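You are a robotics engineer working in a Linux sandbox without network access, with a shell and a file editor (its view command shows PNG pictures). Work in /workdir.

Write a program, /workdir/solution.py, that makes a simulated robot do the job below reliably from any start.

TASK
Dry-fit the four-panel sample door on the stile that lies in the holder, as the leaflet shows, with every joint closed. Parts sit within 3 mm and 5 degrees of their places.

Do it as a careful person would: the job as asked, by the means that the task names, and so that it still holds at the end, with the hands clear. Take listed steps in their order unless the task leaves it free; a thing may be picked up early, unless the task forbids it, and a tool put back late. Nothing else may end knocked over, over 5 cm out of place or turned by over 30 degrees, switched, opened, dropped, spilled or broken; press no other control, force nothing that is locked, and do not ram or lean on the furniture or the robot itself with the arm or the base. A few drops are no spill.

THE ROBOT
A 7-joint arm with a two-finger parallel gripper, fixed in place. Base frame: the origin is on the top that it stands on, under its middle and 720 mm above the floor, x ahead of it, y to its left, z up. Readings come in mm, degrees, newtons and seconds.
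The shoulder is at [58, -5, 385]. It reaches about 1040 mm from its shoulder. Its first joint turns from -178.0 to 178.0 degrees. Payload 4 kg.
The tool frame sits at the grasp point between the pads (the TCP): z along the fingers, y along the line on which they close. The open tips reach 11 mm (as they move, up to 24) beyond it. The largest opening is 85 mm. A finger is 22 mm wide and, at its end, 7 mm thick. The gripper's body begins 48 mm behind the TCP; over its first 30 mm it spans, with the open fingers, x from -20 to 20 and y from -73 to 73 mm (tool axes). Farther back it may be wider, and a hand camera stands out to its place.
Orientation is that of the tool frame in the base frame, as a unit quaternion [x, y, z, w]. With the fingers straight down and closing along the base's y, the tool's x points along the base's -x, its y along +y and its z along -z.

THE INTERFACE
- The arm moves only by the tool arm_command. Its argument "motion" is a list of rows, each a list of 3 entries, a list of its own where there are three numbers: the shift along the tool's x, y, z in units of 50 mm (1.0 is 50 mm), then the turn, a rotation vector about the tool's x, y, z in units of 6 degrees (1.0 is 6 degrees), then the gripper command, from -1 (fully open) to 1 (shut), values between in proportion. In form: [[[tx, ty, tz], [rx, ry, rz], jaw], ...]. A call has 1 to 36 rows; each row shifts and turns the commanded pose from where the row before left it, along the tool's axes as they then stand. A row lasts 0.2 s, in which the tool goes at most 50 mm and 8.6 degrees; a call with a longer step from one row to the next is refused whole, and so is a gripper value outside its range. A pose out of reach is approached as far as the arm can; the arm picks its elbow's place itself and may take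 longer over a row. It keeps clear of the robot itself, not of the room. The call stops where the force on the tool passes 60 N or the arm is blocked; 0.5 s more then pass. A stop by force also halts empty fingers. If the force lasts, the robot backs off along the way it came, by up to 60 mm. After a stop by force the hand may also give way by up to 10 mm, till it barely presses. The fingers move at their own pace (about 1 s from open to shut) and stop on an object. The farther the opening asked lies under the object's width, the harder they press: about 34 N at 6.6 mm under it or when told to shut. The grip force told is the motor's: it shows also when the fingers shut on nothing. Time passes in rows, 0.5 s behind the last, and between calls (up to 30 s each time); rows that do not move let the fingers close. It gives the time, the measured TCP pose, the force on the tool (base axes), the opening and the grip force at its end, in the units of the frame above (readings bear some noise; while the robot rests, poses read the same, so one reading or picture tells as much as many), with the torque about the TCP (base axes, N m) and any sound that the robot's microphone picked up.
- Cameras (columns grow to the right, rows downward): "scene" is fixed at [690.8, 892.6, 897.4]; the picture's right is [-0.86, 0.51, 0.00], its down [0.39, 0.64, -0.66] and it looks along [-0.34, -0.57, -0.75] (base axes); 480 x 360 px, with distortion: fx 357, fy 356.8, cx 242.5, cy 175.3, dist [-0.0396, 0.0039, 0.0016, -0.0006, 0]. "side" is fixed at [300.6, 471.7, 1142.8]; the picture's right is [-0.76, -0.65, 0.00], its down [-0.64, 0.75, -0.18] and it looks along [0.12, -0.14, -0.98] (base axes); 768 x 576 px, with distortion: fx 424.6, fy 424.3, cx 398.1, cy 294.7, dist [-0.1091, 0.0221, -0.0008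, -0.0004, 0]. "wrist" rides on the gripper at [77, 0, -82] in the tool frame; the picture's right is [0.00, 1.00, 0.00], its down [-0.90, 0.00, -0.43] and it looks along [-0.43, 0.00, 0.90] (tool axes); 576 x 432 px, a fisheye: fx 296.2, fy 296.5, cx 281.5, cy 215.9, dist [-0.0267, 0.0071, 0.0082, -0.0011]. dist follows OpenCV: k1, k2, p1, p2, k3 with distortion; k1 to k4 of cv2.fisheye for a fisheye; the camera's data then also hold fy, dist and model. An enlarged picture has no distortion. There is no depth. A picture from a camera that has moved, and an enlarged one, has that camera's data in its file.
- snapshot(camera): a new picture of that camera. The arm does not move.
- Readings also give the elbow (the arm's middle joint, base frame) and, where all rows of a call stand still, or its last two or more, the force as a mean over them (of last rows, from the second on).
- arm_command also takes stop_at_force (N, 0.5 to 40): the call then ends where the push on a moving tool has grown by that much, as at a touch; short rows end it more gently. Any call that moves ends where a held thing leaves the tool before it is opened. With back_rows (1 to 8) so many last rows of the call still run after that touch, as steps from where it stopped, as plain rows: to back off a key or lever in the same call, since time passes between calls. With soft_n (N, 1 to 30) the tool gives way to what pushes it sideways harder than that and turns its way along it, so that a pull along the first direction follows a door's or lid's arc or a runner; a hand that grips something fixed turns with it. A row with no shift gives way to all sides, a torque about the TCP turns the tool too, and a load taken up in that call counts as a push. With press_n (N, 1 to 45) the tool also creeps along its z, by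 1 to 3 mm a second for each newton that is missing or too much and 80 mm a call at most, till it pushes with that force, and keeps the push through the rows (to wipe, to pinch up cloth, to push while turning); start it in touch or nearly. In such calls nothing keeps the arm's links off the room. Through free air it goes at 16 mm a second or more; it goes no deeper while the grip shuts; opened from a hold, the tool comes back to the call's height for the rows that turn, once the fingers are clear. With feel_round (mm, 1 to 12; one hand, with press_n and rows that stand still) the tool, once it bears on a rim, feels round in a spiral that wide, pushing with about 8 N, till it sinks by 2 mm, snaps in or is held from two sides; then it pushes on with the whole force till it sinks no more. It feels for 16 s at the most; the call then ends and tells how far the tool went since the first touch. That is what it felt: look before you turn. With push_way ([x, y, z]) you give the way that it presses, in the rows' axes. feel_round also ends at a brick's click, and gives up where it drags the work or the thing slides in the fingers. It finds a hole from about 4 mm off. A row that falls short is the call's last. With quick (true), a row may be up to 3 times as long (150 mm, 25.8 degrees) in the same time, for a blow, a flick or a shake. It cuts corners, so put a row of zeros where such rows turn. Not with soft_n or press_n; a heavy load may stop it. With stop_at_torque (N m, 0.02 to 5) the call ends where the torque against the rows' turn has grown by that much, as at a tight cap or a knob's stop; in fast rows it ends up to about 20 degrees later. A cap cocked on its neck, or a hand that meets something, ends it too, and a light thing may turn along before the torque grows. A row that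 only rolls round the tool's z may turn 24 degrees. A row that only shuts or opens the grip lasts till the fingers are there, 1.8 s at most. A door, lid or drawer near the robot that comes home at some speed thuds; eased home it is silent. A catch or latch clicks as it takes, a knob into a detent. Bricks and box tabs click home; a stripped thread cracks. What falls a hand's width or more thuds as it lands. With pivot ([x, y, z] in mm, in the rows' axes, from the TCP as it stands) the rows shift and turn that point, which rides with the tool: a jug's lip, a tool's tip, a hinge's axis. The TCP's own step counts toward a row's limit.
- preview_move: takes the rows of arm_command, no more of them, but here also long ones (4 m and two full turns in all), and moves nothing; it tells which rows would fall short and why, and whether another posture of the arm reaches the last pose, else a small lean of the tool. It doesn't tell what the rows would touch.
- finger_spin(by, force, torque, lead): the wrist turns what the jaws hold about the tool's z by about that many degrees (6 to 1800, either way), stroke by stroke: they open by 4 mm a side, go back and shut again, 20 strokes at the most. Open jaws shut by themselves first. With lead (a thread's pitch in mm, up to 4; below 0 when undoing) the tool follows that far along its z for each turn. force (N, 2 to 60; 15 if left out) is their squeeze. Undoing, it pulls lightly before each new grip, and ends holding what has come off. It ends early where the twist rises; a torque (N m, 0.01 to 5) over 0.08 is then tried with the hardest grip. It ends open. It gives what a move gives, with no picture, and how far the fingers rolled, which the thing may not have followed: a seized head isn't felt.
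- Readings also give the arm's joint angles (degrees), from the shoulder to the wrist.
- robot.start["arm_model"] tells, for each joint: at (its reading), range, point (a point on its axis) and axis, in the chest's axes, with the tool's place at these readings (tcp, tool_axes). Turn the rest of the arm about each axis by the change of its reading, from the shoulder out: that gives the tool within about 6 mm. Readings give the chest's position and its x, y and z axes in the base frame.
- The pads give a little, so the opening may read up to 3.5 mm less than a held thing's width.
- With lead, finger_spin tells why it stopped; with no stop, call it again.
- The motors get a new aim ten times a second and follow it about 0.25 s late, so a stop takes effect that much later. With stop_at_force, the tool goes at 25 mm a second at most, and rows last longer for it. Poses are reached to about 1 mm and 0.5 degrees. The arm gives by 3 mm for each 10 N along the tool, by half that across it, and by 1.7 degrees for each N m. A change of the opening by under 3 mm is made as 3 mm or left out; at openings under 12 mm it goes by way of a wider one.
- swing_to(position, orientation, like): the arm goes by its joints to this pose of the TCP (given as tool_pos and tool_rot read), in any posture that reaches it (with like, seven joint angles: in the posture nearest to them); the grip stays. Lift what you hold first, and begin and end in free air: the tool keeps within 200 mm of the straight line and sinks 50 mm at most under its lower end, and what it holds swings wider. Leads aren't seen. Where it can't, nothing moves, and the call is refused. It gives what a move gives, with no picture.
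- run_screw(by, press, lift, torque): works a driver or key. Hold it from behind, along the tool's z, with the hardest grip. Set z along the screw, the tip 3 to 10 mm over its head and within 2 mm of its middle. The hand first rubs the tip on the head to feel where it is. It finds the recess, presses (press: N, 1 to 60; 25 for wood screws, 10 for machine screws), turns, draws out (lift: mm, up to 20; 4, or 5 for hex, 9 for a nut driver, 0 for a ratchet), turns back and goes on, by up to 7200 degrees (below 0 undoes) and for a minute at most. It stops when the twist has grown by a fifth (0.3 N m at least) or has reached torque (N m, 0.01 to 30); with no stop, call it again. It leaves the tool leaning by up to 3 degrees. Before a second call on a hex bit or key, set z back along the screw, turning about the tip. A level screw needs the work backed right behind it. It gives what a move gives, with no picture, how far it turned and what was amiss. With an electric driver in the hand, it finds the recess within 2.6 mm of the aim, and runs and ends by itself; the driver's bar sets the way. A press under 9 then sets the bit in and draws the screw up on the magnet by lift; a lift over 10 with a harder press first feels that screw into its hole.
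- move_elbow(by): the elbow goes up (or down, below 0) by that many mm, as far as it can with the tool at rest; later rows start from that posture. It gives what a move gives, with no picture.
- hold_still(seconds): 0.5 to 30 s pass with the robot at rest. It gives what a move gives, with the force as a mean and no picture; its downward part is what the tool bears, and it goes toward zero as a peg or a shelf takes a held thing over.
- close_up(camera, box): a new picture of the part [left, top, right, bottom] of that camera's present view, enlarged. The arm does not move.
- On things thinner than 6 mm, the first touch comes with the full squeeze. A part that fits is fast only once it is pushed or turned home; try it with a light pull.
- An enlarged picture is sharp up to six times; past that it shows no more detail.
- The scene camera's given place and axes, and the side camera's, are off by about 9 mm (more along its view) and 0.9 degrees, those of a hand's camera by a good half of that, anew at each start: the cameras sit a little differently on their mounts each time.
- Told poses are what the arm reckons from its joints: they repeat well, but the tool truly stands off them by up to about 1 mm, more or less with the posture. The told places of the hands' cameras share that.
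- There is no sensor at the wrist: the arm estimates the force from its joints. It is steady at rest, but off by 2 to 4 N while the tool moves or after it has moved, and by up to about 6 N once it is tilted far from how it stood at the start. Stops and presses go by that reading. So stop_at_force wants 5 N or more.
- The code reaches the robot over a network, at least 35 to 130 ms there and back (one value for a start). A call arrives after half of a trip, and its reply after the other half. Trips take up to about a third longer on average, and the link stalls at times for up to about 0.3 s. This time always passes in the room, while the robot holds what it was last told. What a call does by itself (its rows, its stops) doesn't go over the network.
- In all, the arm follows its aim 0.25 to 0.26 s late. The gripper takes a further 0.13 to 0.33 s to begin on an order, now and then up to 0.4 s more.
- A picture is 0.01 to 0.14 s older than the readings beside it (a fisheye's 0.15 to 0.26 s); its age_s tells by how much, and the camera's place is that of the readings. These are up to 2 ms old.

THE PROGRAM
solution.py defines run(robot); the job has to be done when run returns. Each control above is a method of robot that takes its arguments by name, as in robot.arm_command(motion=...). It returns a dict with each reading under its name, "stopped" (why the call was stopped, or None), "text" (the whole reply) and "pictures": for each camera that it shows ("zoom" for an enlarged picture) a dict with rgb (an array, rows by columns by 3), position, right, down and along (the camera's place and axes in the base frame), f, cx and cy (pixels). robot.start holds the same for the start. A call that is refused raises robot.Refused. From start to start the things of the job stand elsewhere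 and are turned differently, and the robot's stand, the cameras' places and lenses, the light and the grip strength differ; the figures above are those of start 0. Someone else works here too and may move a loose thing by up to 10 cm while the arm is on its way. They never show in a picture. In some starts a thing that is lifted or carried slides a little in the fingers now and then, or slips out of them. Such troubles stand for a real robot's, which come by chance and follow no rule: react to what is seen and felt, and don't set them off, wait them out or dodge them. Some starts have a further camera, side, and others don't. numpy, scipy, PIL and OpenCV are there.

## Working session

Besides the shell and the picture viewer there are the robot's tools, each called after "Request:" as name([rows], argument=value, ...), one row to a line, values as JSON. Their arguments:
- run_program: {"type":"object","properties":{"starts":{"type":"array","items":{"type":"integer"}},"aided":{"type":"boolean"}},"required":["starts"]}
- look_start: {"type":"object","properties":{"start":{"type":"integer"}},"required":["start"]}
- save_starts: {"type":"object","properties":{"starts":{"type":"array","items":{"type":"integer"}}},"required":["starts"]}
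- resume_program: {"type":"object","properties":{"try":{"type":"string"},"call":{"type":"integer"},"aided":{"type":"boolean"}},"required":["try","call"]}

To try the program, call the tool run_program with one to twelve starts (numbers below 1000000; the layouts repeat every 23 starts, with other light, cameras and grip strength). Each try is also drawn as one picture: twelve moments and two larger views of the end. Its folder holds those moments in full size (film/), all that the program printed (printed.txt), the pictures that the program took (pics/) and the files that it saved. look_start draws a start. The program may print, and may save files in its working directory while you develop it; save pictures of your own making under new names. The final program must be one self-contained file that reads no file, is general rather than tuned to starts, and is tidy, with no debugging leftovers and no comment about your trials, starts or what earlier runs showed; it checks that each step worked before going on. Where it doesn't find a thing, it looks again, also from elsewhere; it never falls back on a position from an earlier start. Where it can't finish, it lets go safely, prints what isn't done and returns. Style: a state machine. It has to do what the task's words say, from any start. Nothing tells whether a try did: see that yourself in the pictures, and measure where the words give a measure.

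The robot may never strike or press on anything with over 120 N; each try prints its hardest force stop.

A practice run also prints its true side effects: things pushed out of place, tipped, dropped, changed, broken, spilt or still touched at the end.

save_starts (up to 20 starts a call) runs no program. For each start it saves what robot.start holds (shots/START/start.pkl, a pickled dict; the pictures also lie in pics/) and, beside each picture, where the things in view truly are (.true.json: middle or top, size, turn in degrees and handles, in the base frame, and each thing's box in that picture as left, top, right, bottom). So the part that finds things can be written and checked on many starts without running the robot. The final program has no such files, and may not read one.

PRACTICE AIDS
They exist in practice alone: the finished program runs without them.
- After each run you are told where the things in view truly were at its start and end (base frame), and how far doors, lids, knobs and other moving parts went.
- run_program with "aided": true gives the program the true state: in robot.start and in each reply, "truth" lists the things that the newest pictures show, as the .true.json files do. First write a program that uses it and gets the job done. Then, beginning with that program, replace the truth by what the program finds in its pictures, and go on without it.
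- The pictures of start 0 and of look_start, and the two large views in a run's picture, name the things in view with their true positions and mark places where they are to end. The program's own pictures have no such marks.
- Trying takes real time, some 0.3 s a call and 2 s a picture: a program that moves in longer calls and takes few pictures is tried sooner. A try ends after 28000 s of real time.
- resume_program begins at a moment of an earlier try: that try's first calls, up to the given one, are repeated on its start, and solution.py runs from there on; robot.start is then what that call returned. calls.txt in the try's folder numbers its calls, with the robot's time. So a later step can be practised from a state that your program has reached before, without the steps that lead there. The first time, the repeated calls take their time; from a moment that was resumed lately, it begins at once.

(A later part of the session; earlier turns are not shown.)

```bash
cd /workdir; cat src/c_survey.py src/d_arm.py
```

```text
# ----------------------------------------------------------------------------
# Survey: finding things on the bench without a guess
# ----------------------------------------------------------------------------

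class Survey:
    """Pictures laid flat onto level planes, in which the top outlines of things are sought."""

    CELL = 3.0
    BINS = 12

    def __init__(self, views, middle=(250, 0), half=900):
        self.views = views
        self.origin = np.asarray(middle[:2], float) - half
        steps = np.arange(0, 2 * half, self.CELL)
        self.grid = np.stack(np.meshgrid(steps, steps), -1) + self.origin
        self.planes = {}
        self.bench, self.bare = self.find_bench()
        self.open = self.bench & ~self.bare

    def flatten(self, view, z):
        """The picture as it falls on the plane at height z, and where that is valid."""
        points = np.dstack([self.grid, np.full(self.grid.shape[:2], z)])
        pixels = view.project(points)
        cells = np.clip(pixels, 0, view.size - 1).astype(int)
        valid = view.shows(pixels) & view.clear()[cells[..., 1], cells[..., 0]]
        return view.sample(pixels, 0.7), valid

    def find_bench(self):
        """The cells within the bench top, and those where its green shows."""
        bare = np.zeros(self.grid.shape[:2], bool)
        for view in self.views:
            flat, valid = self.flatten(view, 0.0)
            bare |= valid & is_green(flat)
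        bare = cv2.morphologyEx(bare.astype(np.uint8), cv2.MORPH_OPEN, np.ones((3, 3)))
        _, labels, stats, _ = cv2.connectedComponentsWithStats(bare)
        large = np.isin(labels, 1 + np.flatnonzero(stats[1:, cv2.CC_STAT_AREA] > 400))
        bench = np.zeros_like(bare)
        if large.any():
            cv2.fillConvexPoly(bench, cv2.convexHull(cv2.findNonZero(large.astype(np.uint8))), 1)
        return cv2.dilate(bench, np.ones((21, 21))) > 0, bare > 0

    def edges(self, z):
        """For each direction of a normal, how plainly the pictures show an edge at this height."""
        if z not in self.planes:
            angles = np.pi * np.arange(self.BINS) / self.BINS
            total = np.zeros((self.BINS, *self.grid.shape[:2]), np.float32)
            count = np.zeros(self.grid.shape[:2], np.float32)
            for view in self.views:
                flat, valid = self.flatten(view, z)
                gx, gy = (cv2.Sobel(flat, cv2.CV_32F, *axis) / 8 for axis in ((1, 0), (0, 1)))
                xx, xy, yy = (gx * gx).sum(2), (gx * gy).sum(2), (gy * gy).sum(2)
                strength = np.sqrt(xx + yy)
                strength = valid * strength / (strength + 12) / (xx + yy + 1e-3)
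                for k, angle in enumerate(angles):
                    agree = (xx - yy) * float(np.cos(2 * angle)) + 2 * xy * float(np.sin(2 * angle))
                    total[k] += np.maximum(agree * strength, 0)
                count += valid
            total /= np.maximum(count, 1)
            self.planes[z] = np.stack([cv2.GaussianBlur(t, (0, 0), 0.8) for t in total])
        return self.planes[z]

    def cells(self, points):
        return np.rint((np.asarray(points)[..., :2] - self.origin) / self.CELL).astype(np.int32)

    def cover(self, things, view=None, margin=0):
        """The cells that lie under things, or behind them as a picture has it."""
        covered = np.zeros(self.bare.shape, np.uint8)
        for corners in (apply(pose, solid) for shape, pose in things for solid in shape.solids):
            if view is not None:
                eye = view.pose[:3, 3]
                corners = eye + (corners - eye) * eye[2] / np.maximum(eye[2] - corners[:, 2:], 20)
            cv2.fillConvexPoly(covered, cv2.convexHull(self.cells(corners)), 1)
        return cv2.dilate(covered, np.ones((2 * margin + 1,) * 2)) > 0

    def claim(self, shape, pose):
        """Leave the room that a known thing takes out of further searches."""
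        self.open &= ~self.cover([(shape, pose)])

    def stands_free(self, shape, pose):
        """Whether the bench shows round most of a place, and not within it."""
        rim = np.array([(x, y, 0) for x in np.linspace(-1, 1, 9) for y in (-1, 1)] + [(-1, 0, 0), (1, 0, 0)])
        shares = []
        for points in (rim * (shape.high + 9), rim * (shape.high - 7)):
            columns, rows = np.clip(self.cells(apply(pose, points)), 0, len(self.bare) - 1).T
            shares.append(self.bare[rows, columns].mean())
        return shares[0] > 0.4 and shares[1] < 0.3

    def candidates(self, outline, count=4):
        """The likeliest places, as (score, pose on the bench), of an outline of (z, length, width, x, y)."""
        height, width = self.bare.shape
        spots = np.flatnonzero(self.open)
        if not len(spots):
            return []
        sides = []
        for z, length, across, x, y in outline:
            for axis, (run, gap) in enumerate(((length, across), (across, length))):
                marks = np.linspace(-0.45, 0.45, int(np.clip(run / 14, 3, 14))) * run
                points = np.array(list(itertools.product(marks, (-gap / 2, gap / 2))))
                sides.append((z, axis, (points[:, ::-1] if axis else points) + (x, y)))
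        yaws = np.arange(0, 180, 1.5 if outline[0][1] > 300 else 3.0)
        best, best_yaw = np.zeros(len(spots)), np.zeros(len(spots))
        for yaw in yaws:
            sums, weights = np.zeros((2, len(spots)), np.float32), np.zeros(2)
            for z, axis, points in sides:
                normal = round((yaw + 90 * (1 - axis)) * self.BINS / 180) % self.BINS
                plane = self.edges(z)[normal].ravel()
                steps = np.rint(points @ spin(z=yaw)[:2, :2].T / self.CELL).astype(int) @ (1, width)
                for step in steps:
                    sums[axis] += plane.take(spots + step, mode="clip")
                weights[axis] += len(steps)
            score = np.sqrt(sums[0] * sums[1] / weights.prod())
            best_yaw[score > best] = yaw
            best = np.maximum(best, score)
        places, found = self.grid.reshape(-1, 2)[spots], []
        for _ in range(count):
            k = best.argmax()
            found.append((float(best[k]), shift(*places[k]) @ spin(z=best_yaw[k])))
            best[norm(places - places[k]) < 15] = 0
        return found


class Hull:
    """The room over the bench, with the votes of the pictures on where a thing is.

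    Each picture votes along its lines of sight: for, where it shows the colour of
    the thing, and against, where it shows the bench.
    """

    LAYER = 4.0
    LAYERS = 68

    def __init__(self, survey, maps, things=()):
        self.survey = survey
        self.size = np.array([survey.CELL, survey.CELL, self.LAYER])
        self.origin = np.r_[survey.origin, -self.LAYER / 2]
        self.votes = np.zeros((self.LAYERS, *survey.bare.shape), np.float32)
        for view, votes in zip(survey.views, maps):
            x, y, z = (view.pose[:3, 3] - self.origin) / self.size
            for k, layer in enumerate(self.votes):
                scale = z / max(z - k, 5)
                warp = np.array([[scale, 0, x * (1 - scale)], [0, scale, y * (1 - scale)]])
                layer += cv2.warpAffine(votes, warp, layer.shape, flags=cv2.INTER_LINEAR | cv2.WARP_INVERSE_MAP)
        self.votes[0] = -len(maps)
        for shape, pose in things:
            corners = self.cells(apply(pose, shape.corners()))
            cells = np.mgrid[tuple(map(slice, corners.min(0), corners.max(0) + 1))].reshape(3, -1).T
            inside = shape.distance(apply(inverse(pose), cells * self.size + self.origin)) < -1
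            self.votes[tuple(cells[inside].T[::-1])] = -len(maps)

    def cells(self, points):
        cells = np.rint((points - self.origin) / self.size).astype(int)
        return np.clip(cells, 0, np.array(self.votes.shape[::-1]) - 1)

    def likely_places(self, count, random):
        """Points over the bench, drawn where the votes are high."""
        votes = (self.votes * self.survey.bench).ravel()
        cells = np.flatnonzero(votes > 0.3 * max(votes.max(), 1))
        if not len(cells):
            return np.zeros((0, 3))
        drawn = random.choice(cells, count, p=votes[cells] ** 3 / (votes[cells] ** 3).sum())
        return np.column_stack(np.unravel_index(drawn, self.votes.shape)[::-1]) * self.size + self.origin

    def search(self, shape, turns, upright=False, count=1):
        """The poses that gather the most votes, from scattered ones that start with these turns."""
        random, body = np.random.default_rng(0), shape.body(100)
        places = self.likely_places(len(turns), random)
        if not len(places):
            return []
        free = np.array([1, 1, 0, 0, 0, 1]) if upright else np.ones(6)
        places = (places - turns.apply(random.choice(body, len(turns))) / 2) * free[:3]
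        swing = 1 / np.maximum(np.sqrt((shape.high ** 2).sum() - shape.high ** 2), 25)
        for size, keep in ((14, 400), (10, 200), (7, 100), (5, 60), (3.5, 40), (2.5, 30), (2, 20), (0, count)):
            points = np.einsum("nij,pj->npi", turns.as_matrix(), body) + places[:, None]
            scores = self.votes[tuple(self.cells(points).T[::-1])].mean(0) - places[:, 2] / 400
            best = self.distinct(np.argsort(-scores)[:2500], places, turns, shape.high, keep)
            if size:
                jumps = random.normal(size=(6000, 6)) * free * size * random.uniform(0.2, 1, (6000, 1))
                jumps[:len(best)] = 0
                best = np.resize(best, len(jumps))
                places = places[best] + jumps[:, :3]
                turns = turns[best] * Rotation.from_rotvec(jumps[:, 3:] * swing)
        note("hull", scores[best].round(2))
        return [pose_of(places[k], np.degrees(turns[k].as_rotvec())) for k in best]

    @staticmethod
    def distinct(order, places, turns, half, count):
        """The first few in the order that differ in where they are or how they lie."""
        axes = turns[order].as_matrix()
        spread = np.einsum("nij,j,nkj->nik", axes, half, axes).reshape(-1, 9)
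        marks, kept = np.hstack([places[order], spread]), []
        while len(order) and len(kept) < count:
            kept.append(order[0])
            far = norm(marks - marks[0]) > 9
            order, marks = order[far], marks[far]
        return np.array(kept)


def wood_maps(survey, parts, racks, others):
    """Votes for the pale wood of the door where none of the known parts accounts for it."""
    flats, zones = [], []
    for view in survey.views:
        flat, valid = survey.flatten(view, 0.0)
        red, green, blue = np.moveaxis(flat, -1, 0)
        bins = np.dstack([flat.mean(2) / 16, (red - green + 30) / 5, (red - blue + 30) / 8])
        zone = np.select([~valid, survey.cover(parts, view), survey.cover(parts, view, 2),
                          survey.cover(others, view, 3), survey.cover(racks, view, 2)], [0, 1, 0, 0, 2], 3)
        flats.append((np.clip(bins, 0, 19).astype(int) @ (400, 20, 1), valid & is_green(flat)))
        zones.append(zone)
    colours, green = map(np.array, zip(*flats))
    zones = np.array(zones)
    shares = np.array([np.bincount(colours[(zones == zone) & ~green], minlength=8000) for zone in range(4)])
    shares = gaussian_filter((shares / (shares.sum(1, keepdims=True) + 1)).reshape(4, 20, 20, 20), (0, 1, 0.7, 0.7))
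    shares = shares.reshape(4, -1)
    pale = np.clip(3 * shares[1] / (shares[1] + shares + 1e-4) - 1.2, 0, 1)
    return np.where(green, -2, pale[zones, colours] * (zones >= 2)).astype(np.float32)


def paper_maps(survey):
    """Votes for white paper."""
    maps = []
    for view in survey.views:
        flat, valid = survey.flatten(view, 0.0)
        white = flat.min(2) > 0.82 * np.percentile(view.rgb.min(2), 99.5)
        maps.append((valid * np.where(is_green(flat), -2, white)).astype(np.float32))
    return maps


def is_green(rgb):
    red, green, blue = np.moveaxis(rgb, -1, 0)
    return (green > 1.12 * red + 2) & (green > 0.98 * blue)


HOLDER_OUTLINE = ([(STILE_TOP, STILE_LENGTH, THICK, 0, 0), (12, 470, 100, 0, 0)]
                  + [(36, 22, 67, s * 224, 0) for s in (-1, 1)]
                  + [(36, 89, 67, s * 145.5, 0) for s in (-1, 1)])
STILE_OUTLINE = [(STILE_HEIGHT, STILE_LENGTH, THICK, 0, 0)]
MUNTIN_OUTLINE = {bay: [(MUNTIN_HEIGHT, width - 2, THICK, 0, 0)] for bay, width in BAY_WIDTH.items()}
BLOCK_OUTLINE = [(34, 100, 270, 0, 0)]
STAND_OUTLINE = [(SLOT_FLOOR, 130, 220, 0, 0)] + [(SLOT_TOP, 130, 23, 0, y) for y in STAND_SLOTS]


# ----------------------------------------------------------------------------
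# The arm: reach, moves and pictures
# ----------------------------------------------------------------------------

class Trouble(Exception):
    """A step did not work out."""


class Arm:
    """The robot, with the pose that it was last told (aim) and the pose that it reads (pose)."""

    FULL_OPENING = 85.0

    def __init__(self, robot):
        self.robot = robot
        model = robot.start["arm_model"]
        shoulder, elbow, wrist = (np.array(model["point"][i]) for i in (1, 3, 5))
        self.shoulder = np.array([*model["point"][0][:2], shoulder[2]]) + robot.start["chest position"]
        self.links = norm(np.array([elbow - shoulder, wrist - elbow, model["tcp"] - wrist]))
        self.limits = np.array(model["range"])
        self.jaw = -1.0
        self.mount = np.eye(4)
        self.read(robot.start)
        self.aim = self.pose
        self.wrist_lens = View(robot.start["pictures"]["wrist"])
        self.camera = inverse(self.pose) @ self.wrist_lens.told

    def read(self, reply):
        self.reply = reply
        self.pose = pose_of(reply["tool_pos"], np.degrees(Rotation.from_quat(reply["tool_rot"]).as_rotvec()))
        self.force = np.array(reply.get("mean force", reply["wrist_force"]), float)
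        self.opening = reply["gripper_width"]
        self.stopped = reply.get("stopped")

    # -- reach

    def wrist(self, tool):
        return tool[:3, 3] - self.links[2] * tool[:3, 2]

    def posture(self, tool):
        """Joint angles for a tool pose with the elbow up, and the room left to the joint limits."""
        upper, fore, _ = self.links
        x, y, z = self.wrist(tool) - self.shoulder
        cosine = (x * x + y * y + z * z - upper ** 2 - fore ** 2) / (2 * upper * fore)
        elbow = np.arccos(np.clip(cosine, -1, 1))
        base = np.arctan2(y, x)
        lift = np.arctan2(np.hypot(x, y), z) - np.arctan2(fore * np.sin(elbow), upper + fore * np.cos(elbow))
        base, lift, elbow = np.degrees([base, lift, elbow])
        rest = (spin(y=-lift - elbow) @ spin(z=-base) @ tool @ spin(z=180))[:3, :3]
        roll, pitch, turn = np.degrees([np.arctan2(rest[1, 2], rest[0, 2]), np.arccos(np.clip(rest[2, 2], -1, 1)),
                                        np.arctan2(rest[2, 1], -rest[2, 0])])
        joints = np.array([base, lift, 0, elbow, -roll, pitch, -turn])
        room = np.minimum(joints - self.limits[:, 0], self.limits[:, 1] - joints)
        return joints, min(*room[[1, 5, 6]], 110 - abs(base), 2.5 * (self.limits[3, 1] - elbow), elbow - 22,
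                           110 - abs(roll), pitch - 12)

    def room(self, *tools):
        return min(self.posture(tool)[1] for tool in tools)

    def forearm(self, tool):
        """Points along the forearm, from the wrist on."""
        base, lift, _, elbow = self.posture(tool)[0][:4]
        return self.wrist(tool) - np.outer((0, 70, 140, 210), (spin(z=base) @ spin(y=lift + elbow))[:3, 2])

    def bearing(self, point):
        return float(np.degrees(np.arctan2(*(np.asarray(point)[:2] - self.shoulder[:2])[::-1])))

    def way_to(self, goal, step, turn):
        """Poses from here to the goal, in which the hand keeps off the base and the wrist never winds up."""
        def describe(tool, roll):
            swing = np.cross((0, 0, -1), tool[:3, 2])
            swing *= tilt_of(tool) / max(norm(swing), 1e-9)
            wound = self.bearing(self.wrist(tool)) + roll
            return np.r_[tool[:3, 3], swing[:2], wound + wrap(yaw_of(spin(*-swing) @ tool) - wound)]

        def offsets(tool):
            return np.array([tool[:2, 3], self.wrist(tool)[:2]]) - self.shoulder[:2]

        start = describe(self.aim, self.reply["joint angles"][6])
        end = describe(goal, self.posture(goal)[0][6])
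        nearest = np.min([norm(offsets(self.aim)), norm(offsets(goal)), (200, 260)], 0)
        count = int(np.ceil(max(norm((end - start)[:3]) / step, norm((end - start)[3:]) / turn, 1)))
        poses = []
        for x, y, z, *swing, yaw in np.linspace(start, end, count + 1)[1:]:
            tool = shift(x, y, z) @ spin(*swing) @ hand_down(yaw)
            points = offsets(tool)
            outward = points[0] / norm(points[0])
            short = np.maximum(nearest ** 2 - norm(points) ** 2, 0)
            push = (np.sqrt((points @ outward) ** 2 + short) - np.abs(points @ outward)).max()
            poses.append(shift(*(push * outward)) @ tool)
        return poses

    def looking_at(self, point, yaw, lean, distance, ahead=0.0):
        """The tool pose that has the point this far from the camera, so many degrees above its axis."""
        tool = hand_down(yaw, lean)
        sight = apply(tool @ self.camera @ spin(x=ahead), (0, 0, distance))
        return shift(*(point - sight)) @ tool

    # -- moves

    def follow(self, poses, step=30.0, turn=6.0, rest=1, **options):
        """Go through the poses in straight rows; False if a call was stopped on the way."""
        rows, last = [], self.aim
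        for goal in poses:
            start, twist = last, between(last, goal)
            count = int(np.ceil(max(norm(twist[:3]) / step, norm(twist[3:]) / turn, 1e-6)))
            for k in range(1, count + 1):
                pose = start @ from_twist(twist * k / count)
                rows.append((between(last, pose), pose))
                last = pose
        rows += [(np.zeros(6), last)] * rest
        for first in range(0, len(rows), 36):
            batch = rows[first:first + 36]
            motion = [[(t[:3] / 50).tolist(), (t[3:] / 6).tolist(), self.jaw] for t, _ in batch]
            self.read(self.robot.arm_command(motion=motion, **options))
            self.aim = batch[-1][1]
            error = between(self.aim, self.pose)
            if self.stopped or norm(error[:3]) > 15 or norm(error[3:]) > 5:
                self.aim = self.pose
                return False
        return True

    def move(self, *poses, **options):
        """Go through free air; being stopped is trouble."""
        if not self.follow(poses, **options):
            raise Trouble(f"the arm stopped short: {self.stopped}")
        error = between(self.aim, self.pose)
        drift = np.r_[0.3 * error[:3] if norm(error[:3]) < 1.2 else 0.8 * error[:3],
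                      error[3:] * (norm(error[3:]) > 0.8)]
        self.aim = self.aim @ from_twist(drift)

    def unwind(self):
        """Take the usual posture, if the joints have strayed far from it."""
        joints, room = self.posture(self.aim)
        if room > 0 and np.abs(joints - self.reply["joint angles"]).max() > 100:
            self.read(self.robot.swing_to(position=self.aim[:3, 3].tolist(), like=joints.tolist(),
                                          orientation=Rotation.from_matrix(self.aim[:3, :3]).as_quat().tolist()))
            self.aim = self.pose

    def wait(self, seconds):
        self.read(self.robot.hold_still(seconds=seconds))

    def set_jaw(self, opening):
        """The opening that the fingers take during the next move."""
        self.jaw = float(np.clip(1 - 2 * opening / self.FULL_OPENING, -1, 1))

    def grip(self, opening):
        self.set_jaw(opening)
        self.follow([], rest=4)

    # -- pictures

    def snapshot(self):
        return self.wrist_view(self.robot.snapshot(camera="wrist")["pictures"]["wrist"])

    def close_up(self, points, margin=10.0):
        """An enlarged picture of the hand camera that holds those of the points that it can see."""
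        lens = self.wrist_lens
        lens.pose, lens.blockers = self.pose @ self.camera @ self.mount, [self.hand()]
        pixels = lens.project(points[lens.sees(points, [])])
        if not len(pixels):
            return self.snapshot()
        low, high = pixels.min(0) - margin, pixels.max(0) + margin
        half = np.clip((high - low) / 2, lens.size[0] / 12, lens.size / 2)
        middle = np.clip((low + high) / 2, half, lens.size - half)
        frame = np.r_[middle - half, middle + half].round().tolist()
        return self.wrist_view(self.robot.close_up(camera="wrist", box=frame)["pictures"]["zoom"])

    def wrist_view(self, picture):
        view = View(picture, self.mount)
        view.blockers = [self.hand()]
        return view

    def hand(self):
        return hand_shape(round(self.opening), with_camera=False), self.pose, 1.0
```

```bash
cd /workdir; cat src/e_bench.py src/f_plan.py src/g_steer.py
```

```text
# ----------------------------------------------------------------------------
# The parts of the door and where things are on the bench
# ----------------------------------------------------------------------------

HALF_TURNS = [np.eye(4), spin(x=180), spin(z=180), spin(y=180)]
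UPRIGHT, ON_END, ON_SIDE = np.eye(4), spin(y=90), spin(x=90)


@dataclasses.dataclass(eq=False)
class Grip:
    """The tool in a part's frame, and the part's axis and width between the fingers."""
    cost: float
    pose: np.ndarray
    axis: int
    width: float

    def holds(self, opening):
        return self.width - 4.5 < opening < self.width + 2.5


@dataclasses.dataclass(eq=False)
class Place:
    """The seat, a slot or a spot: a level frame under a part, and the part's pose in that frame."""
    cost: float
    kind: str
    site: np.ndarray
    rest: np.ndarray

    @property
    def target(self):
        return self.site @ self.rest


class Part:
    """A piece of the door, with its seat in the frame of the stile in the holder."""

    def __init__(self, step, kind, size, shape, x, z):
        self.step, self.kind, self.size, self.shape = step, kind, size, shape
        self.name = f"{size} {kind} (step {step})"
        self.seat = shift(x, 0, z)
        self.tenoned = kind in ("rail", "stile")
        self.twins = HALF_TURNS[:1 if kind == "stile" else 2 if size in ("wide", "narrow") else 4]
        self.gates = self.find_gates()
        self.pose = None        # in the base frame, while that is known
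        self.held = None        # in the tool frame, while it is in the fingers
        self.astray = False     # it no longer stands as it was laid out
        self.fitted = False

    def find_gates(self):
        """The heights over its seat at which it has to find an opening."""
        if self.tenoned:
            return [TENON, TENON - GROOVE_DEPTH]
        shoulder = STILE_HEIGHT / 2 + RAIL - self.seat[2, 3] - self.shape.low[2]
        return [shoulder + TENON, shoulder] + [shoulder - GROOVE_DEPTH] * (self.kind == "muntin")

    def resting(self, turn):
        """Its pose over a level frame on which it rests, turned so."""
        return at_height(turn, -apply(turn, self.shape.corners())[:, 2].min())

    def fitting_grips(self):
        """Ways to hold it while it goes into the door."""
        if self.kind == "rail":
            return [Grip((lean + 28) / 5, shift(z=RAIL / 2 - 12) @ hand_down(side, lean), 0, RAIL_WIDTH[self.size])
                    for lean in (-28, -18, -8, 4) for side in (-90, 90)] + self.any_grips()
        half, width = self.shape.high[0], 2 * self.shape.high[1]
        tips = self.shape.high[2] - {"panel": 32, "muntin": 21, "stile": 27}[self.kind]
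        grips = []
        for lean, x in itertools.product((0, 10, 15, 20, 25, 30, -12), (0, 15, 24, 31, 38, 45)):
            if x <= (0 if self.kind == "stile" else half - 24):
                pose = shift(x, 0, tips) @ hand_down(0, lean) @ shift(z=-finger_reach(width))
                end_hidden = apply(pose, HAND_CAMERA)[0] < half + 8
                cost = abs(lean) / 8 + x / 20 + 3 * end_hidden
                grips += [Grip(cost, turn @ pose, 1, width) for turn in (UPRIGHT, spin(z=180))]
        return grips

    def any_grips(self):
        """Ways to hold it across either of its narrow sides, from square over it to straight at its end."""
        half, units = self.shape.high, np.eye(3)
        long = int(half.argmax())
        farthest = min(half[long] - 32, 48)
        grips = []
        for axis, side, end in itertools.product({0, 1, 2} - {long}, (1, -1), (1, -1)[:1 + (self.kind == "stile")]):
            deep, frame = 3 - long - axis, np.eye(4)
            frame[:3, :3] = np.column_stack([end * units[long], np.cross(side * units[deep], end * units[long]),
                                             side * units[deep]])
            for lean, along, shallow in itertools.product((0, 15, 30, 45, 55, 62, 75, 90), (0, 0.5, 1), (0, 7)):
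                over_bench = 2 + 11.5 * np.sin(np.radians(lean)) * (lean < 70) - half[deep]
                tips = max(half[deep] - 32, over_bench) + shallow
                if shallow and (tips > half[deep] - 6 or self.kind == "panel"):
                    continue
                for camera in (0, 180):
                    pose = (frame @ shift(along * farthest, 0, tips) @ spin(y=lean) @ hand_down(camera)
                            @ shift(z=-finger_reach(2 * half[axis])))
                    grips.append(Grip(10 + 2 * abs(along - lean / 62) + shallow / 2, pose, axis, 2 * half[axis]))
        return grips


def door_parts():
    """The parts in the order of the leaflet's steps."""
    floor = STILE_HEIGHT / 2 - GROOVE_DEPTH
    core = MUNTIN_HEIGHT - 2 * GROOVE_DEPTH
    parts = [Part(2, "rail", name, RAILS[name], x, (STILE_HEIGHT + RAIL) / 2) for name, x in RAIL_PLACE.items()]
    for step, kind, shapes, z in ((3, "panel", PANELS, floor + PANEL_HEIGHT / 2),
                                  (4, "muntin", MUNTINS, floor + PANEL_HEIGHT + core / 2),
                                  (5, "panel", PANELS, floor + core + 1.5 * PANEL_HEIGHT)):
        parts += [Part(step, kind, bay, shapes[bay], x, z) for bay, x in BAY_PLACE.items()]
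    return parts + [Part(6, "stile", "top", TOP_STILE, 0, STILE_HEIGHT + RAIL)]


class Bench:
    """What is known of the things on the bench."""

    ON_BENCH = (4, 4, 1.5, 0.2, 0.2, 2)

    def __init__(self):
        self.parts = door_parts()
        self.door = None
        self.calibrated = False
        self.fixtures = {ROBOT_PLATE: np.eye(4)}
        self.survey = None
        self.level = None       # the cells of the survey where a part could be put down

    def things(self, *without):
        """Shapes and poses of all that is known, without some parts or shapes."""
        known = list(self.fixtures.items())
        if self.door is not None:
            known += [(STILE, self.door), (HOLDER, at_height(self.door, 0))]
        known += [(p.shape, p.pose) for p in self.parts if p.pose is not None and p not in without]
        return [(shape, pose) for shape, pose in known if shape not in without]

    def near(self, point, *without, within=260):
        return [(shape, pose) for shape, pose in self.things(*without)
                if shape.distance(apply(inverse(pose), [point]))[0] < within]

    def rails(self):
        return [part for part in self.parts if part.kind == "rail"]

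    def loose(self):
        return [part for part in self.parts if not part.fitted]

    def laid_out(self, kind):
        return [part for part in self.loose() if part.kind == kind and not part.astray]

    # -- finding things as they are laid out

    def find_door(self, views, middle):
        """Find the stile in the holder, and which way round it lies."""
        for _, holder in Survey(views, middle, 400).candidates(HOLDER_OUTLINE, 3):
            fits = [Fit([view], STILE, raised(holder, STILE_TOP - STILE_HEIGHT / 2), (6, 6, 5, 0.5, 0.5, 1),
                        [(HOLDER, holder)]) for view in views]
            fits = [fit for fit in fits if fit.score > 0.85 and fit.count > 300]
            darker = sum(mortise_contrast(fit.views[0], fit.pose) for fit in fits)
            if abs(darker) > 20:
                x, y, _ = np.mean([fit.pose[:3, 3] for fit in fits], 0)
                self.door = shift(x, y, STILE_TOP - STILE_HEIGHT / 2) @ spin(z=yaw_of(holder) + 180 * (darker < 0))
                return True
        return False

    def find_loose_parts(self, views):
        """Find the parts that stand in their racks or on the bench; those that don't show have no pose."""
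        self.survey = survey = Survey(views, self.door[:3, 3], 700)
        survey.claim(HOLDER, at_height(self.door, 0))
        before = {part: part.pose for part in self.loose() if not part.astray}
        for part in before:
            part.pose = None
        turns = Rotation.from_euler("z", np.linspace(0, 180, 3000)[:, None], degrees=True)
        for pose in Hull(survey, paper_maps(survey), self.things(LEAFLET)).search(LEAFLET, turns, upright=True):
            self.fixtures[LEAFLET] = pose
        for kind, rack, outline, slots, floor in (("rail", BLOCK, BLOCK_OUTLINE, BLOCK_SLOTS, 34 - TENON),
                                                  ("panel", STAND, STAND_OUTLINE, STAND_SLOTS, SLOT_FLOOR)):
            places = [self.fixtures.pop(rack, None)] + [pose for _, pose in survey.candidates(outline, 3)]
            pose = self.best_place(rack, places, 0.55)
            if pose is not None:
                self.fixtures[rack] = pose
                self.share_out(self.laid_out(kind), [pose @ shift(0, y, floor) for y in slots])
        flat = self.laid_out("stile") + self.laid_out("muntin")[::-1]
        for part in flat:
            outline = STILE_OUTLINE if part.kind == "stile" else MUNTIN_OUTLINE[part.size]
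            places = [self.along_door(pose) @ part.resting(UPRIGHT) for _, pose in survey.candidates(outline, 12)
                      if survey.stands_free(part.shape, pose)]
            part.pose = self.best_place(part.shape, [before[part]] + places[:4], 0.75)
        self.level = survey.bare | survey.cover([(p.shape, p.pose) for p in flat if p.pose is not None], margin=4)

    def along_door(self, pose):
        """The pose, turned end for end if its x runs against that of the door."""
        return pose @ spin(z=180 * (pose[:3, 0] @ self.door[:3, 0] < 0))

    def best_place(self, shape, places, least):
        fits = [Fit(self.survey.views, shape, pose, self.ON_BENCH, self.near(pose[:3, 3]))
                for pose in places if pose is not None]
        best = max(fits, key=lambda fit: fit.score + fit.support[:2].min(), default=None)
        note("place", [(round(f.score, 2), f.support[:2].round(2)) for f in fits])
        if best is None or best.score < least:
            return None
        self.survey.claim(shape, best.pose)
        return best.pose

    def share_out(self, parts, slots):
        """Tell which of the parts stands in which slot of a rack."""
        if not parts:
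            return
        fits = {shape: [Fit(self.survey.views, shape, raised(slot, shape.high[2]), (1.5, 1.5, 1, 0.7, 0.7, 0.7),
                            self.near(slot[:3, 3])) for slot in slots] for shape in {part.shape for part in parts}}
        scores = np.array([[(fit.score + fit.support[0]) / 2 for fit in fits[part.shape]] for part in parts])
        note("slots", scores.round(2).tolist())
        for i, j in zip(*linear_sum_assignment(-scores)):
            if scores[i, j] > 0.55:
                parts[i].pose = fits[parts[i].shape][j].pose

    # -- finding a part that lies anyhow

    def guess_fallen(self, part, survey, count):
        """Poses of a part that would account for the wood that shows where none should."""
        racks = [(shape, pose) for shape, pose in self.things() if shape in (HOLDER, BLOCK, STAND)]
        others = [(shape, pose) for shape, pose in self.things() if shape in (LEAFLET, ROBOT_PLATE)]
        parts = self.things(part, HOLDER, *self.fixtures)
        maps = wood_maps(survey, parts, racks, others + [(ROBOT_POSTS, np.eye(4))])
        return Hull(survey, maps, self.things(part)).search(part.shape, Rotation.random(20000, 0), count=count)

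    def fit_fallen(self, part, views, guesses):
        """The best fit of a part from these guesses, with each of its sides up in turn."""
        long = np.eye(3)[part.shape.high.argmax()]
        rolls = {"panel": (0,), "muntin": (0, 90)}.get(part.kind, (0, 90, 180, 270)[:8 // max(len(part.twins), 2)])
        others = self.near(guesses[0][:3, 3], part)
        fits = [Fit(views, part.shape, guess @ spin(*(roll * long)), np.r_[4, 4, 4, 2.5 + 4 * long], others)
                for guess in guesses for roll in rolls]
        note("fallen", [(round(f.score, 2), f.count) for f in fits])
        best = max(fits, key=lambda fit: (fit.score - 0.5) * fit.count)
        return Fit(views, part.shape, best.pose, np.r_[2, 2, 2, 1 + long], others)

    # -- where a part can be put

    def seats(self, part):
        rest = part.resting(UPRIGHT)
        site = self.door @ part.seat @ inverse(rest)
        return [Place(0, "seat", site @ spin(z=yaw), rest) for yaw in (0, 180)[:1 + (len(part.twins) == 4)]]

    def parking_places(self, part):
        """Slots and spots in which the part would rest safely."""
        in_slots, on_spots = {"rail": ((), (ON_SIDE, ON_END)),
                              "panel": ((UPRIGHT, ON_END), (ON_SIDE,)),
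                              "muntin": ((ON_END,), (UPRIGHT, ON_SIDE)),
                              "stile": ((), (UPRIGHT, ON_END, ON_SIDE))}[part.kind]
        places = [Place(0, "slot", self.fixtures[STAND] @ shift(0, y, SLOT_FLOOR), part.resting(turn))
                  for turn in in_slots for y in STAND_SLOTS if STAND in self.fixtures]
        places = [place for place in places if clearance(part.shape, place.target, self.things(part, STAND)) > 5]
        for turn in on_spots:
            rest = part.resting(turn)
            places += [Place(cost, "spot", site, rest) for cost, site in self.free_spots(apply(rest, part.shape.high))]
        return [Place(place.cost, place.kind, place.site, part.resting(place.rest @ turn))
                for place in sorted(places, key=lambda place: place.cost) for turn in HALF_TURNS]

    def free_spots(self, corner):
        """(cost, level frame) of bare spots that hold a rectangle with this corner."""
        survey = self.survey
        taken = survey.cover([(p.shape, p.pose) for p in self.parts if p.pose is not None and p.held is None])
        room = survey.CELL * cv2.distanceTransform((self.level & ~taken).astype(np.uint8), cv2.DIST_L2, 5)
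        middles = survey.grid[::4, ::4][room[::4, ::4] > 20]
        outline = np.array(list(itertools.product(*[np.linspace(-1, 1, 9)] * 2, [0]))) * np.abs(corner)
        spots = []
        for yaw in yaw_of(self.door) + np.arange(0, 180, 30):
            cells = np.clip(survey.cells(middles[:, None] + apply(spin(z=yaw), outline)[:, :2]), 0, len(room) - 1)
            margins = room[cells[..., 1], cells[..., 0]].min(1)
            costs = np.where(margins > 10, np.abs(norm(middles) - 450) / 60 + np.maximum(45 - margins, 0) / 8, np.inf)
            for _ in range(4):
                if costs.min(initial=np.inf) < np.inf:
                    middle = middles[costs.argmin()]
                    spots.append((costs.min(), shift(*middle) @ spin(z=yaw)))
                    costs[norm(middles - middle) < 110] = np.inf
        return spots


def mortise_contrast(view, stile):
    """How much darker the groove is where only this way round would have mortises."""
    x = np.r_[np.linspace(-166, -152, 6), np.linspace(-28, -4, 10)]
    points = [apply(stile, np.column_stack([side * x, 0 * x, 0 * x + 12])) for side in (1, -1)]
    seen = view.sees(points[0], []) & view.sees(points[1], [])
    if not seen.any():
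        return 0.0
    mortise, groove = (view.sample(view.project(p[seen]), 0.7).mean() for p in points)
    return float(groove - mortise)


def groove_evidence(fit):
    """Above zero if a rail's groove shows on the side where its fit has it, below zero if on the other."""
    evidence = 0.0
    for view, (sign, pose) in itertools.product(fit.views, ((1, fit.pose), (-1, fit.pose @ spin(z=180)))):
        probe = Probe(view, fit.shape, pose, fit.others, 4)
        x, y, _ = np.abs(fit.shape.points[probe.index]).T
        in_groove = (y < GROOVE / 2 + 0.1) & (x > fit.shape.high[0] - GROOVE_DEPTH - 0.1)
        evidence += sign * (probe.match(np.zeros(6), 1.0)[1][in_groove] - 0.2).sum()
    note("groove", evidence)
    return evidence


# ----------------------------------------------------------------------------
# Planning: a grip that takes a part to its seat, or to a place on the way there
# ----------------------------------------------------------------------------

@dataclasses.dataclass
class Plan:
    cost: float
    grip: Grip
    place: Place
    short: float = 0.0          # how far above the place the hand has to let go
    source: np.ndarray = None   # the pose of the part that the grip refers to
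    aside: float = 0.0          # how far off centre the open hand comes down


def opening_for(grip, aside=0.0):
    return min(grip.width + (24 if grip.width > 35 else 16) + 2 * abs(aside), Arm.FULL_OPENING)


class Planner:
    """Searches the grips of a part, and the places where it could be put down and taken anew."""

    MOST_TILT = 63.0
    MOST_STOPS = 3

    def __init__(self, arm, bench, part):
        self.arm, self.bench, self.part = arm, bench, part
        self.things = bench.things(part) + [(ROBOT_POSTS, np.eye(4))]
        self.onward = functools.cache(self.onward)
        self.route_from = functools.cache(self.route_from)

    def fitting_grips(self):
        return sorted(self.part.fitting_grips(), key=lambda grip: grip.cost)

    def all_grips(self):
        return sorted(self.part.any_grips(), key=lambda grip: grip.cost)

    def places(self):
        return self.bench.parking_places(self.part)

    def plan(self):
        """The first leg of the way with the fewest stops from where the part is to its seat."""
        routes = (self.route(self.part.pose, stops) for stops in range(self.MOST_STOPS + 1))
        return next(filter(None, routes), None)

    def parking(self, grip):
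        """Where to put the part down from the grip in which it is."""
        return next(filter(None, (self.onward(grip, stops) for stops in (1, 2))), None)

    def route(self, pose, stops):
        best = None
        for grip, twin in itertools.product(self.all_grips if stops else self.fitting_grips, self.part.twins):
            if best and grip.cost >= best.cost:
                break
            source = pose @ twin
            onward = self.within_reach(source @ grip.pose) and self.onward(grip, stops)
            if not onward or best and onward.cost >= best.cost:
                continue
            for aside in (0, 4, -4, 9, -9):
                cost = onward.cost + abs(aside) + self.hand_cost(source, grip, aside, least_gap=1)
                if cost < (best.cost if best else np.inf):
                    best = dataclasses.replace(onward, cost=cost, source=source, aside=aside)
                if cost < np.inf:
                    break
        return best

    def route_from(self, place, stops):
        return self.route(place.target, stops)

    def onward(self, grip, stops):
        """The best place for a part in this grip, if the seat is to come after so many stops."""
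        plans = self.stopovers(grip, stops) if stops else self.seatings(grip)
        return min(itertools.islice(plans, 4), key=lambda plan: plan.cost, default=None)

    def seatings(self, grip):
        for place in self.bench.seats(self.part):
            for short in range(0, 40, 3) if self.part.step in (3, 4) else (0,):
                cost = grip.cost + short + self.hand_cost(raised(place.target, short), grip)
                if cost < np.inf:
                    yield Plan(cost, grip, place, short)
                    break

    def stopovers(self, grip, stops):
        for place in self.places:
            rest = self.within_reach(place.target @ grip.pose) and self.route_from(place, stops - 1)
            cost = self.hand_cost(place.target, grip) if rest else np.inf
            if cost < np.inf:
                yield Plan(grip.cost + place.cost + cost + rest.cost, grip, place)

    def within_reach(self, tool):
        return (tilt_of(tool) < self.MOST_TILT and abs(tool[2, 1]) < 0.7
                and self.arm.room(tool, raised(tool, 70), at_height(tool, 330)) > 2)

    def hand_cost(self, pose, grip, aside=0.0, least_gap=3.0):
        """How tight it is for the hand at a part with this pose; infinite if it can't get there."""
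        tool = pose @ grip.pose @ shift(y=aside)
        if not self.within_reach(tool):
            return np.inf
        opened, shut = hand_shape(round(opening_for(grip, aside))), hand_shape(round(grip.width))
        if min(apply(tool, np.vstack(hand.solids))[:, 2].min() for hand in (opened, shut)) < 1:
            return np.inf
        forearm = self.arm.forearm(tool)
        if any(shape.distance(apply(inverse(place), forearm)).min() < 55 for shape, place in self.things):
            return np.inf
        gap = clearance(shut, tool, self.things, 5.0)
        for back in (0, 20, 55):
            if gap >= least_gap:
                gap = clearance(opened, withdrawn(tool, back), [(self.part.shape, pose)] + self.things, gap)
        if gap < least_gap:
            return np.inf
        return (1.5 * max(4 - gap, 0) + 0.4 * max(20 - self.arm.room(tool, raised(tool, 70)), 0)
                + (max(tilt_of(tool) - 30, 0) / 12) ** 2)


# ----------------------------------------------------------------------------
# Steering a held part into its place
# ----------------------------------------------------------------------------

class Steering:
    """Takes a held part down over a place, and learns on the way by how much the arm misses."""

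    TOUCH = 10.0        # N: ends a move that should meet nothing
    BEARING = 7.0       # N: tells that the part rests on something
    CORNER_LEAD = 6.0   # by how much one corner of a panel or muntin goes in ahead of the other

    def __init__(self, arm, part, grip, place, aside):
        self.arm, self.part, self.grip, self.place, self.aside = arm, part, grip, place, np.array(aside)
        self.half_length = np.abs(place.rest[0, :3]) @ part.shape.high
        self.trim = self.last_trim = np.zeros(6)
        self.tilt = 0.0
        self.free = 0.0

    def misfit(self):
        """The twist from the place to the held part, taken at its foot."""
        return between(self.place.site, self.arm.pose @ self.part.held @ inverse(self.place.rest))

    def height(self):
        return self.misfit()[2]

    def bears(self):
        return bool(self.arm.stopped) or self.arm.force[2] - self.free > self.BEARING

    def steer(self, x, height, gain=(0.5, 0.5, 0.3, 0, 0, 0), **options):
        """Take the part's foot to a point over the place; gives what is missing."""
        goal = np.r_[self.aside + (x, 0), height, 0, self.tilt, 0]
        tool = self.place.site @ from_twist(goal + self.trim) @ self.place.rest @ inverse(self.part.held)
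        self.arm.follow([tool], step=6, turn=1.5, rest=2, **options)
        if not self.grip.holds(self.arm.opening):
            raise Trouble("the part slipped out")
        error = goal - self.misfit()
        self.last_trim, self.trim = self.trim, np.clip(self.trim + np.multiply(gain, error), -2, 2)
        note("      steer", goal[:3].round(1), error.round(2), self.arm.force.round(1))
        return error

    def sink(self, x, height, **options):
        self.steer(x, height, (0.3, 0.3, 0, 0, 0, 0), **options)

    def square_up(self, height):
        """Turn the part in free air until it stands as it should."""
        slack = np.array([0.5, 1.5, 1]) * np.r_[1, [min(np.degrees(0.35 / self.half_length), 0.4)] * 2]
        for count in range(14):
            error = self.steer(0, height, (0.5,) * 6)
            if (np.abs(error[3:]) < slack * (1 + count / 14)).all():
                self.trim[3:] = self.last_trim[3:]
                break
        note("   square", count, error.round(2))
        self.steer(0, height - 4)
        self.free = self.arm.force[2]

    def pass_gate(self, x, gate):
        """Line the part up just over an opening and ease it in; False if it comes to bear on something."""
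        height = min(self.height(), gate + 7)
        for count in range(8):
            height = max(height - 2.5, min(height, gate + 2.4) - 0.15)
            error = self.steer(x, height)
            if height < gate + 2.6 and norm(error[:2]) < 0.3 + 0.04 * count:
                break
        self.trim[:2] = self.last_trim[:2]
        self.sink(x, gate - 0.8)
        self.sink(x, gate - 3.6)
        return not self.bears()

    def enter_square(self, gates):
        return all(self.pass_gate(0, gate) for gate in gates)

    def enter_corner_first(self, gates):
        """Go down between the tenons, and into one groove ahead of the other."""
        tenons, shoulder, lead = gates[0], gates[1], self.CORNER_LEAD / 2
        self.steer(0, tenons - 8, stop_at_force=self.TOUCH)
        if self.arm.stopped or not (self.pass_gate(-2.0, shoulder + lead) and self.pass_gate(1.3, shoulder - lead)):
            return False
        for depth in (2, 6) * (gates[-1] < shoulder):
            self.steer(0, gates[-1] - depth, stop_at_force=self.TOUCH)
            if self.arm.stopped:
                return False
        return True

    def lower(self, short, force):
        """Go down until the part bears with this force, or is that far short of its place."""
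        for height in np.r_[np.arange(self.height() - 30, short + 8, -30), short or -3.5]:
            self.sink(0, height, stop_at_force=force)
            if self.arm.stopped:
                break
        note("seated at", self.misfit().round(2), self.arm.force, self.arm.stopped)
```

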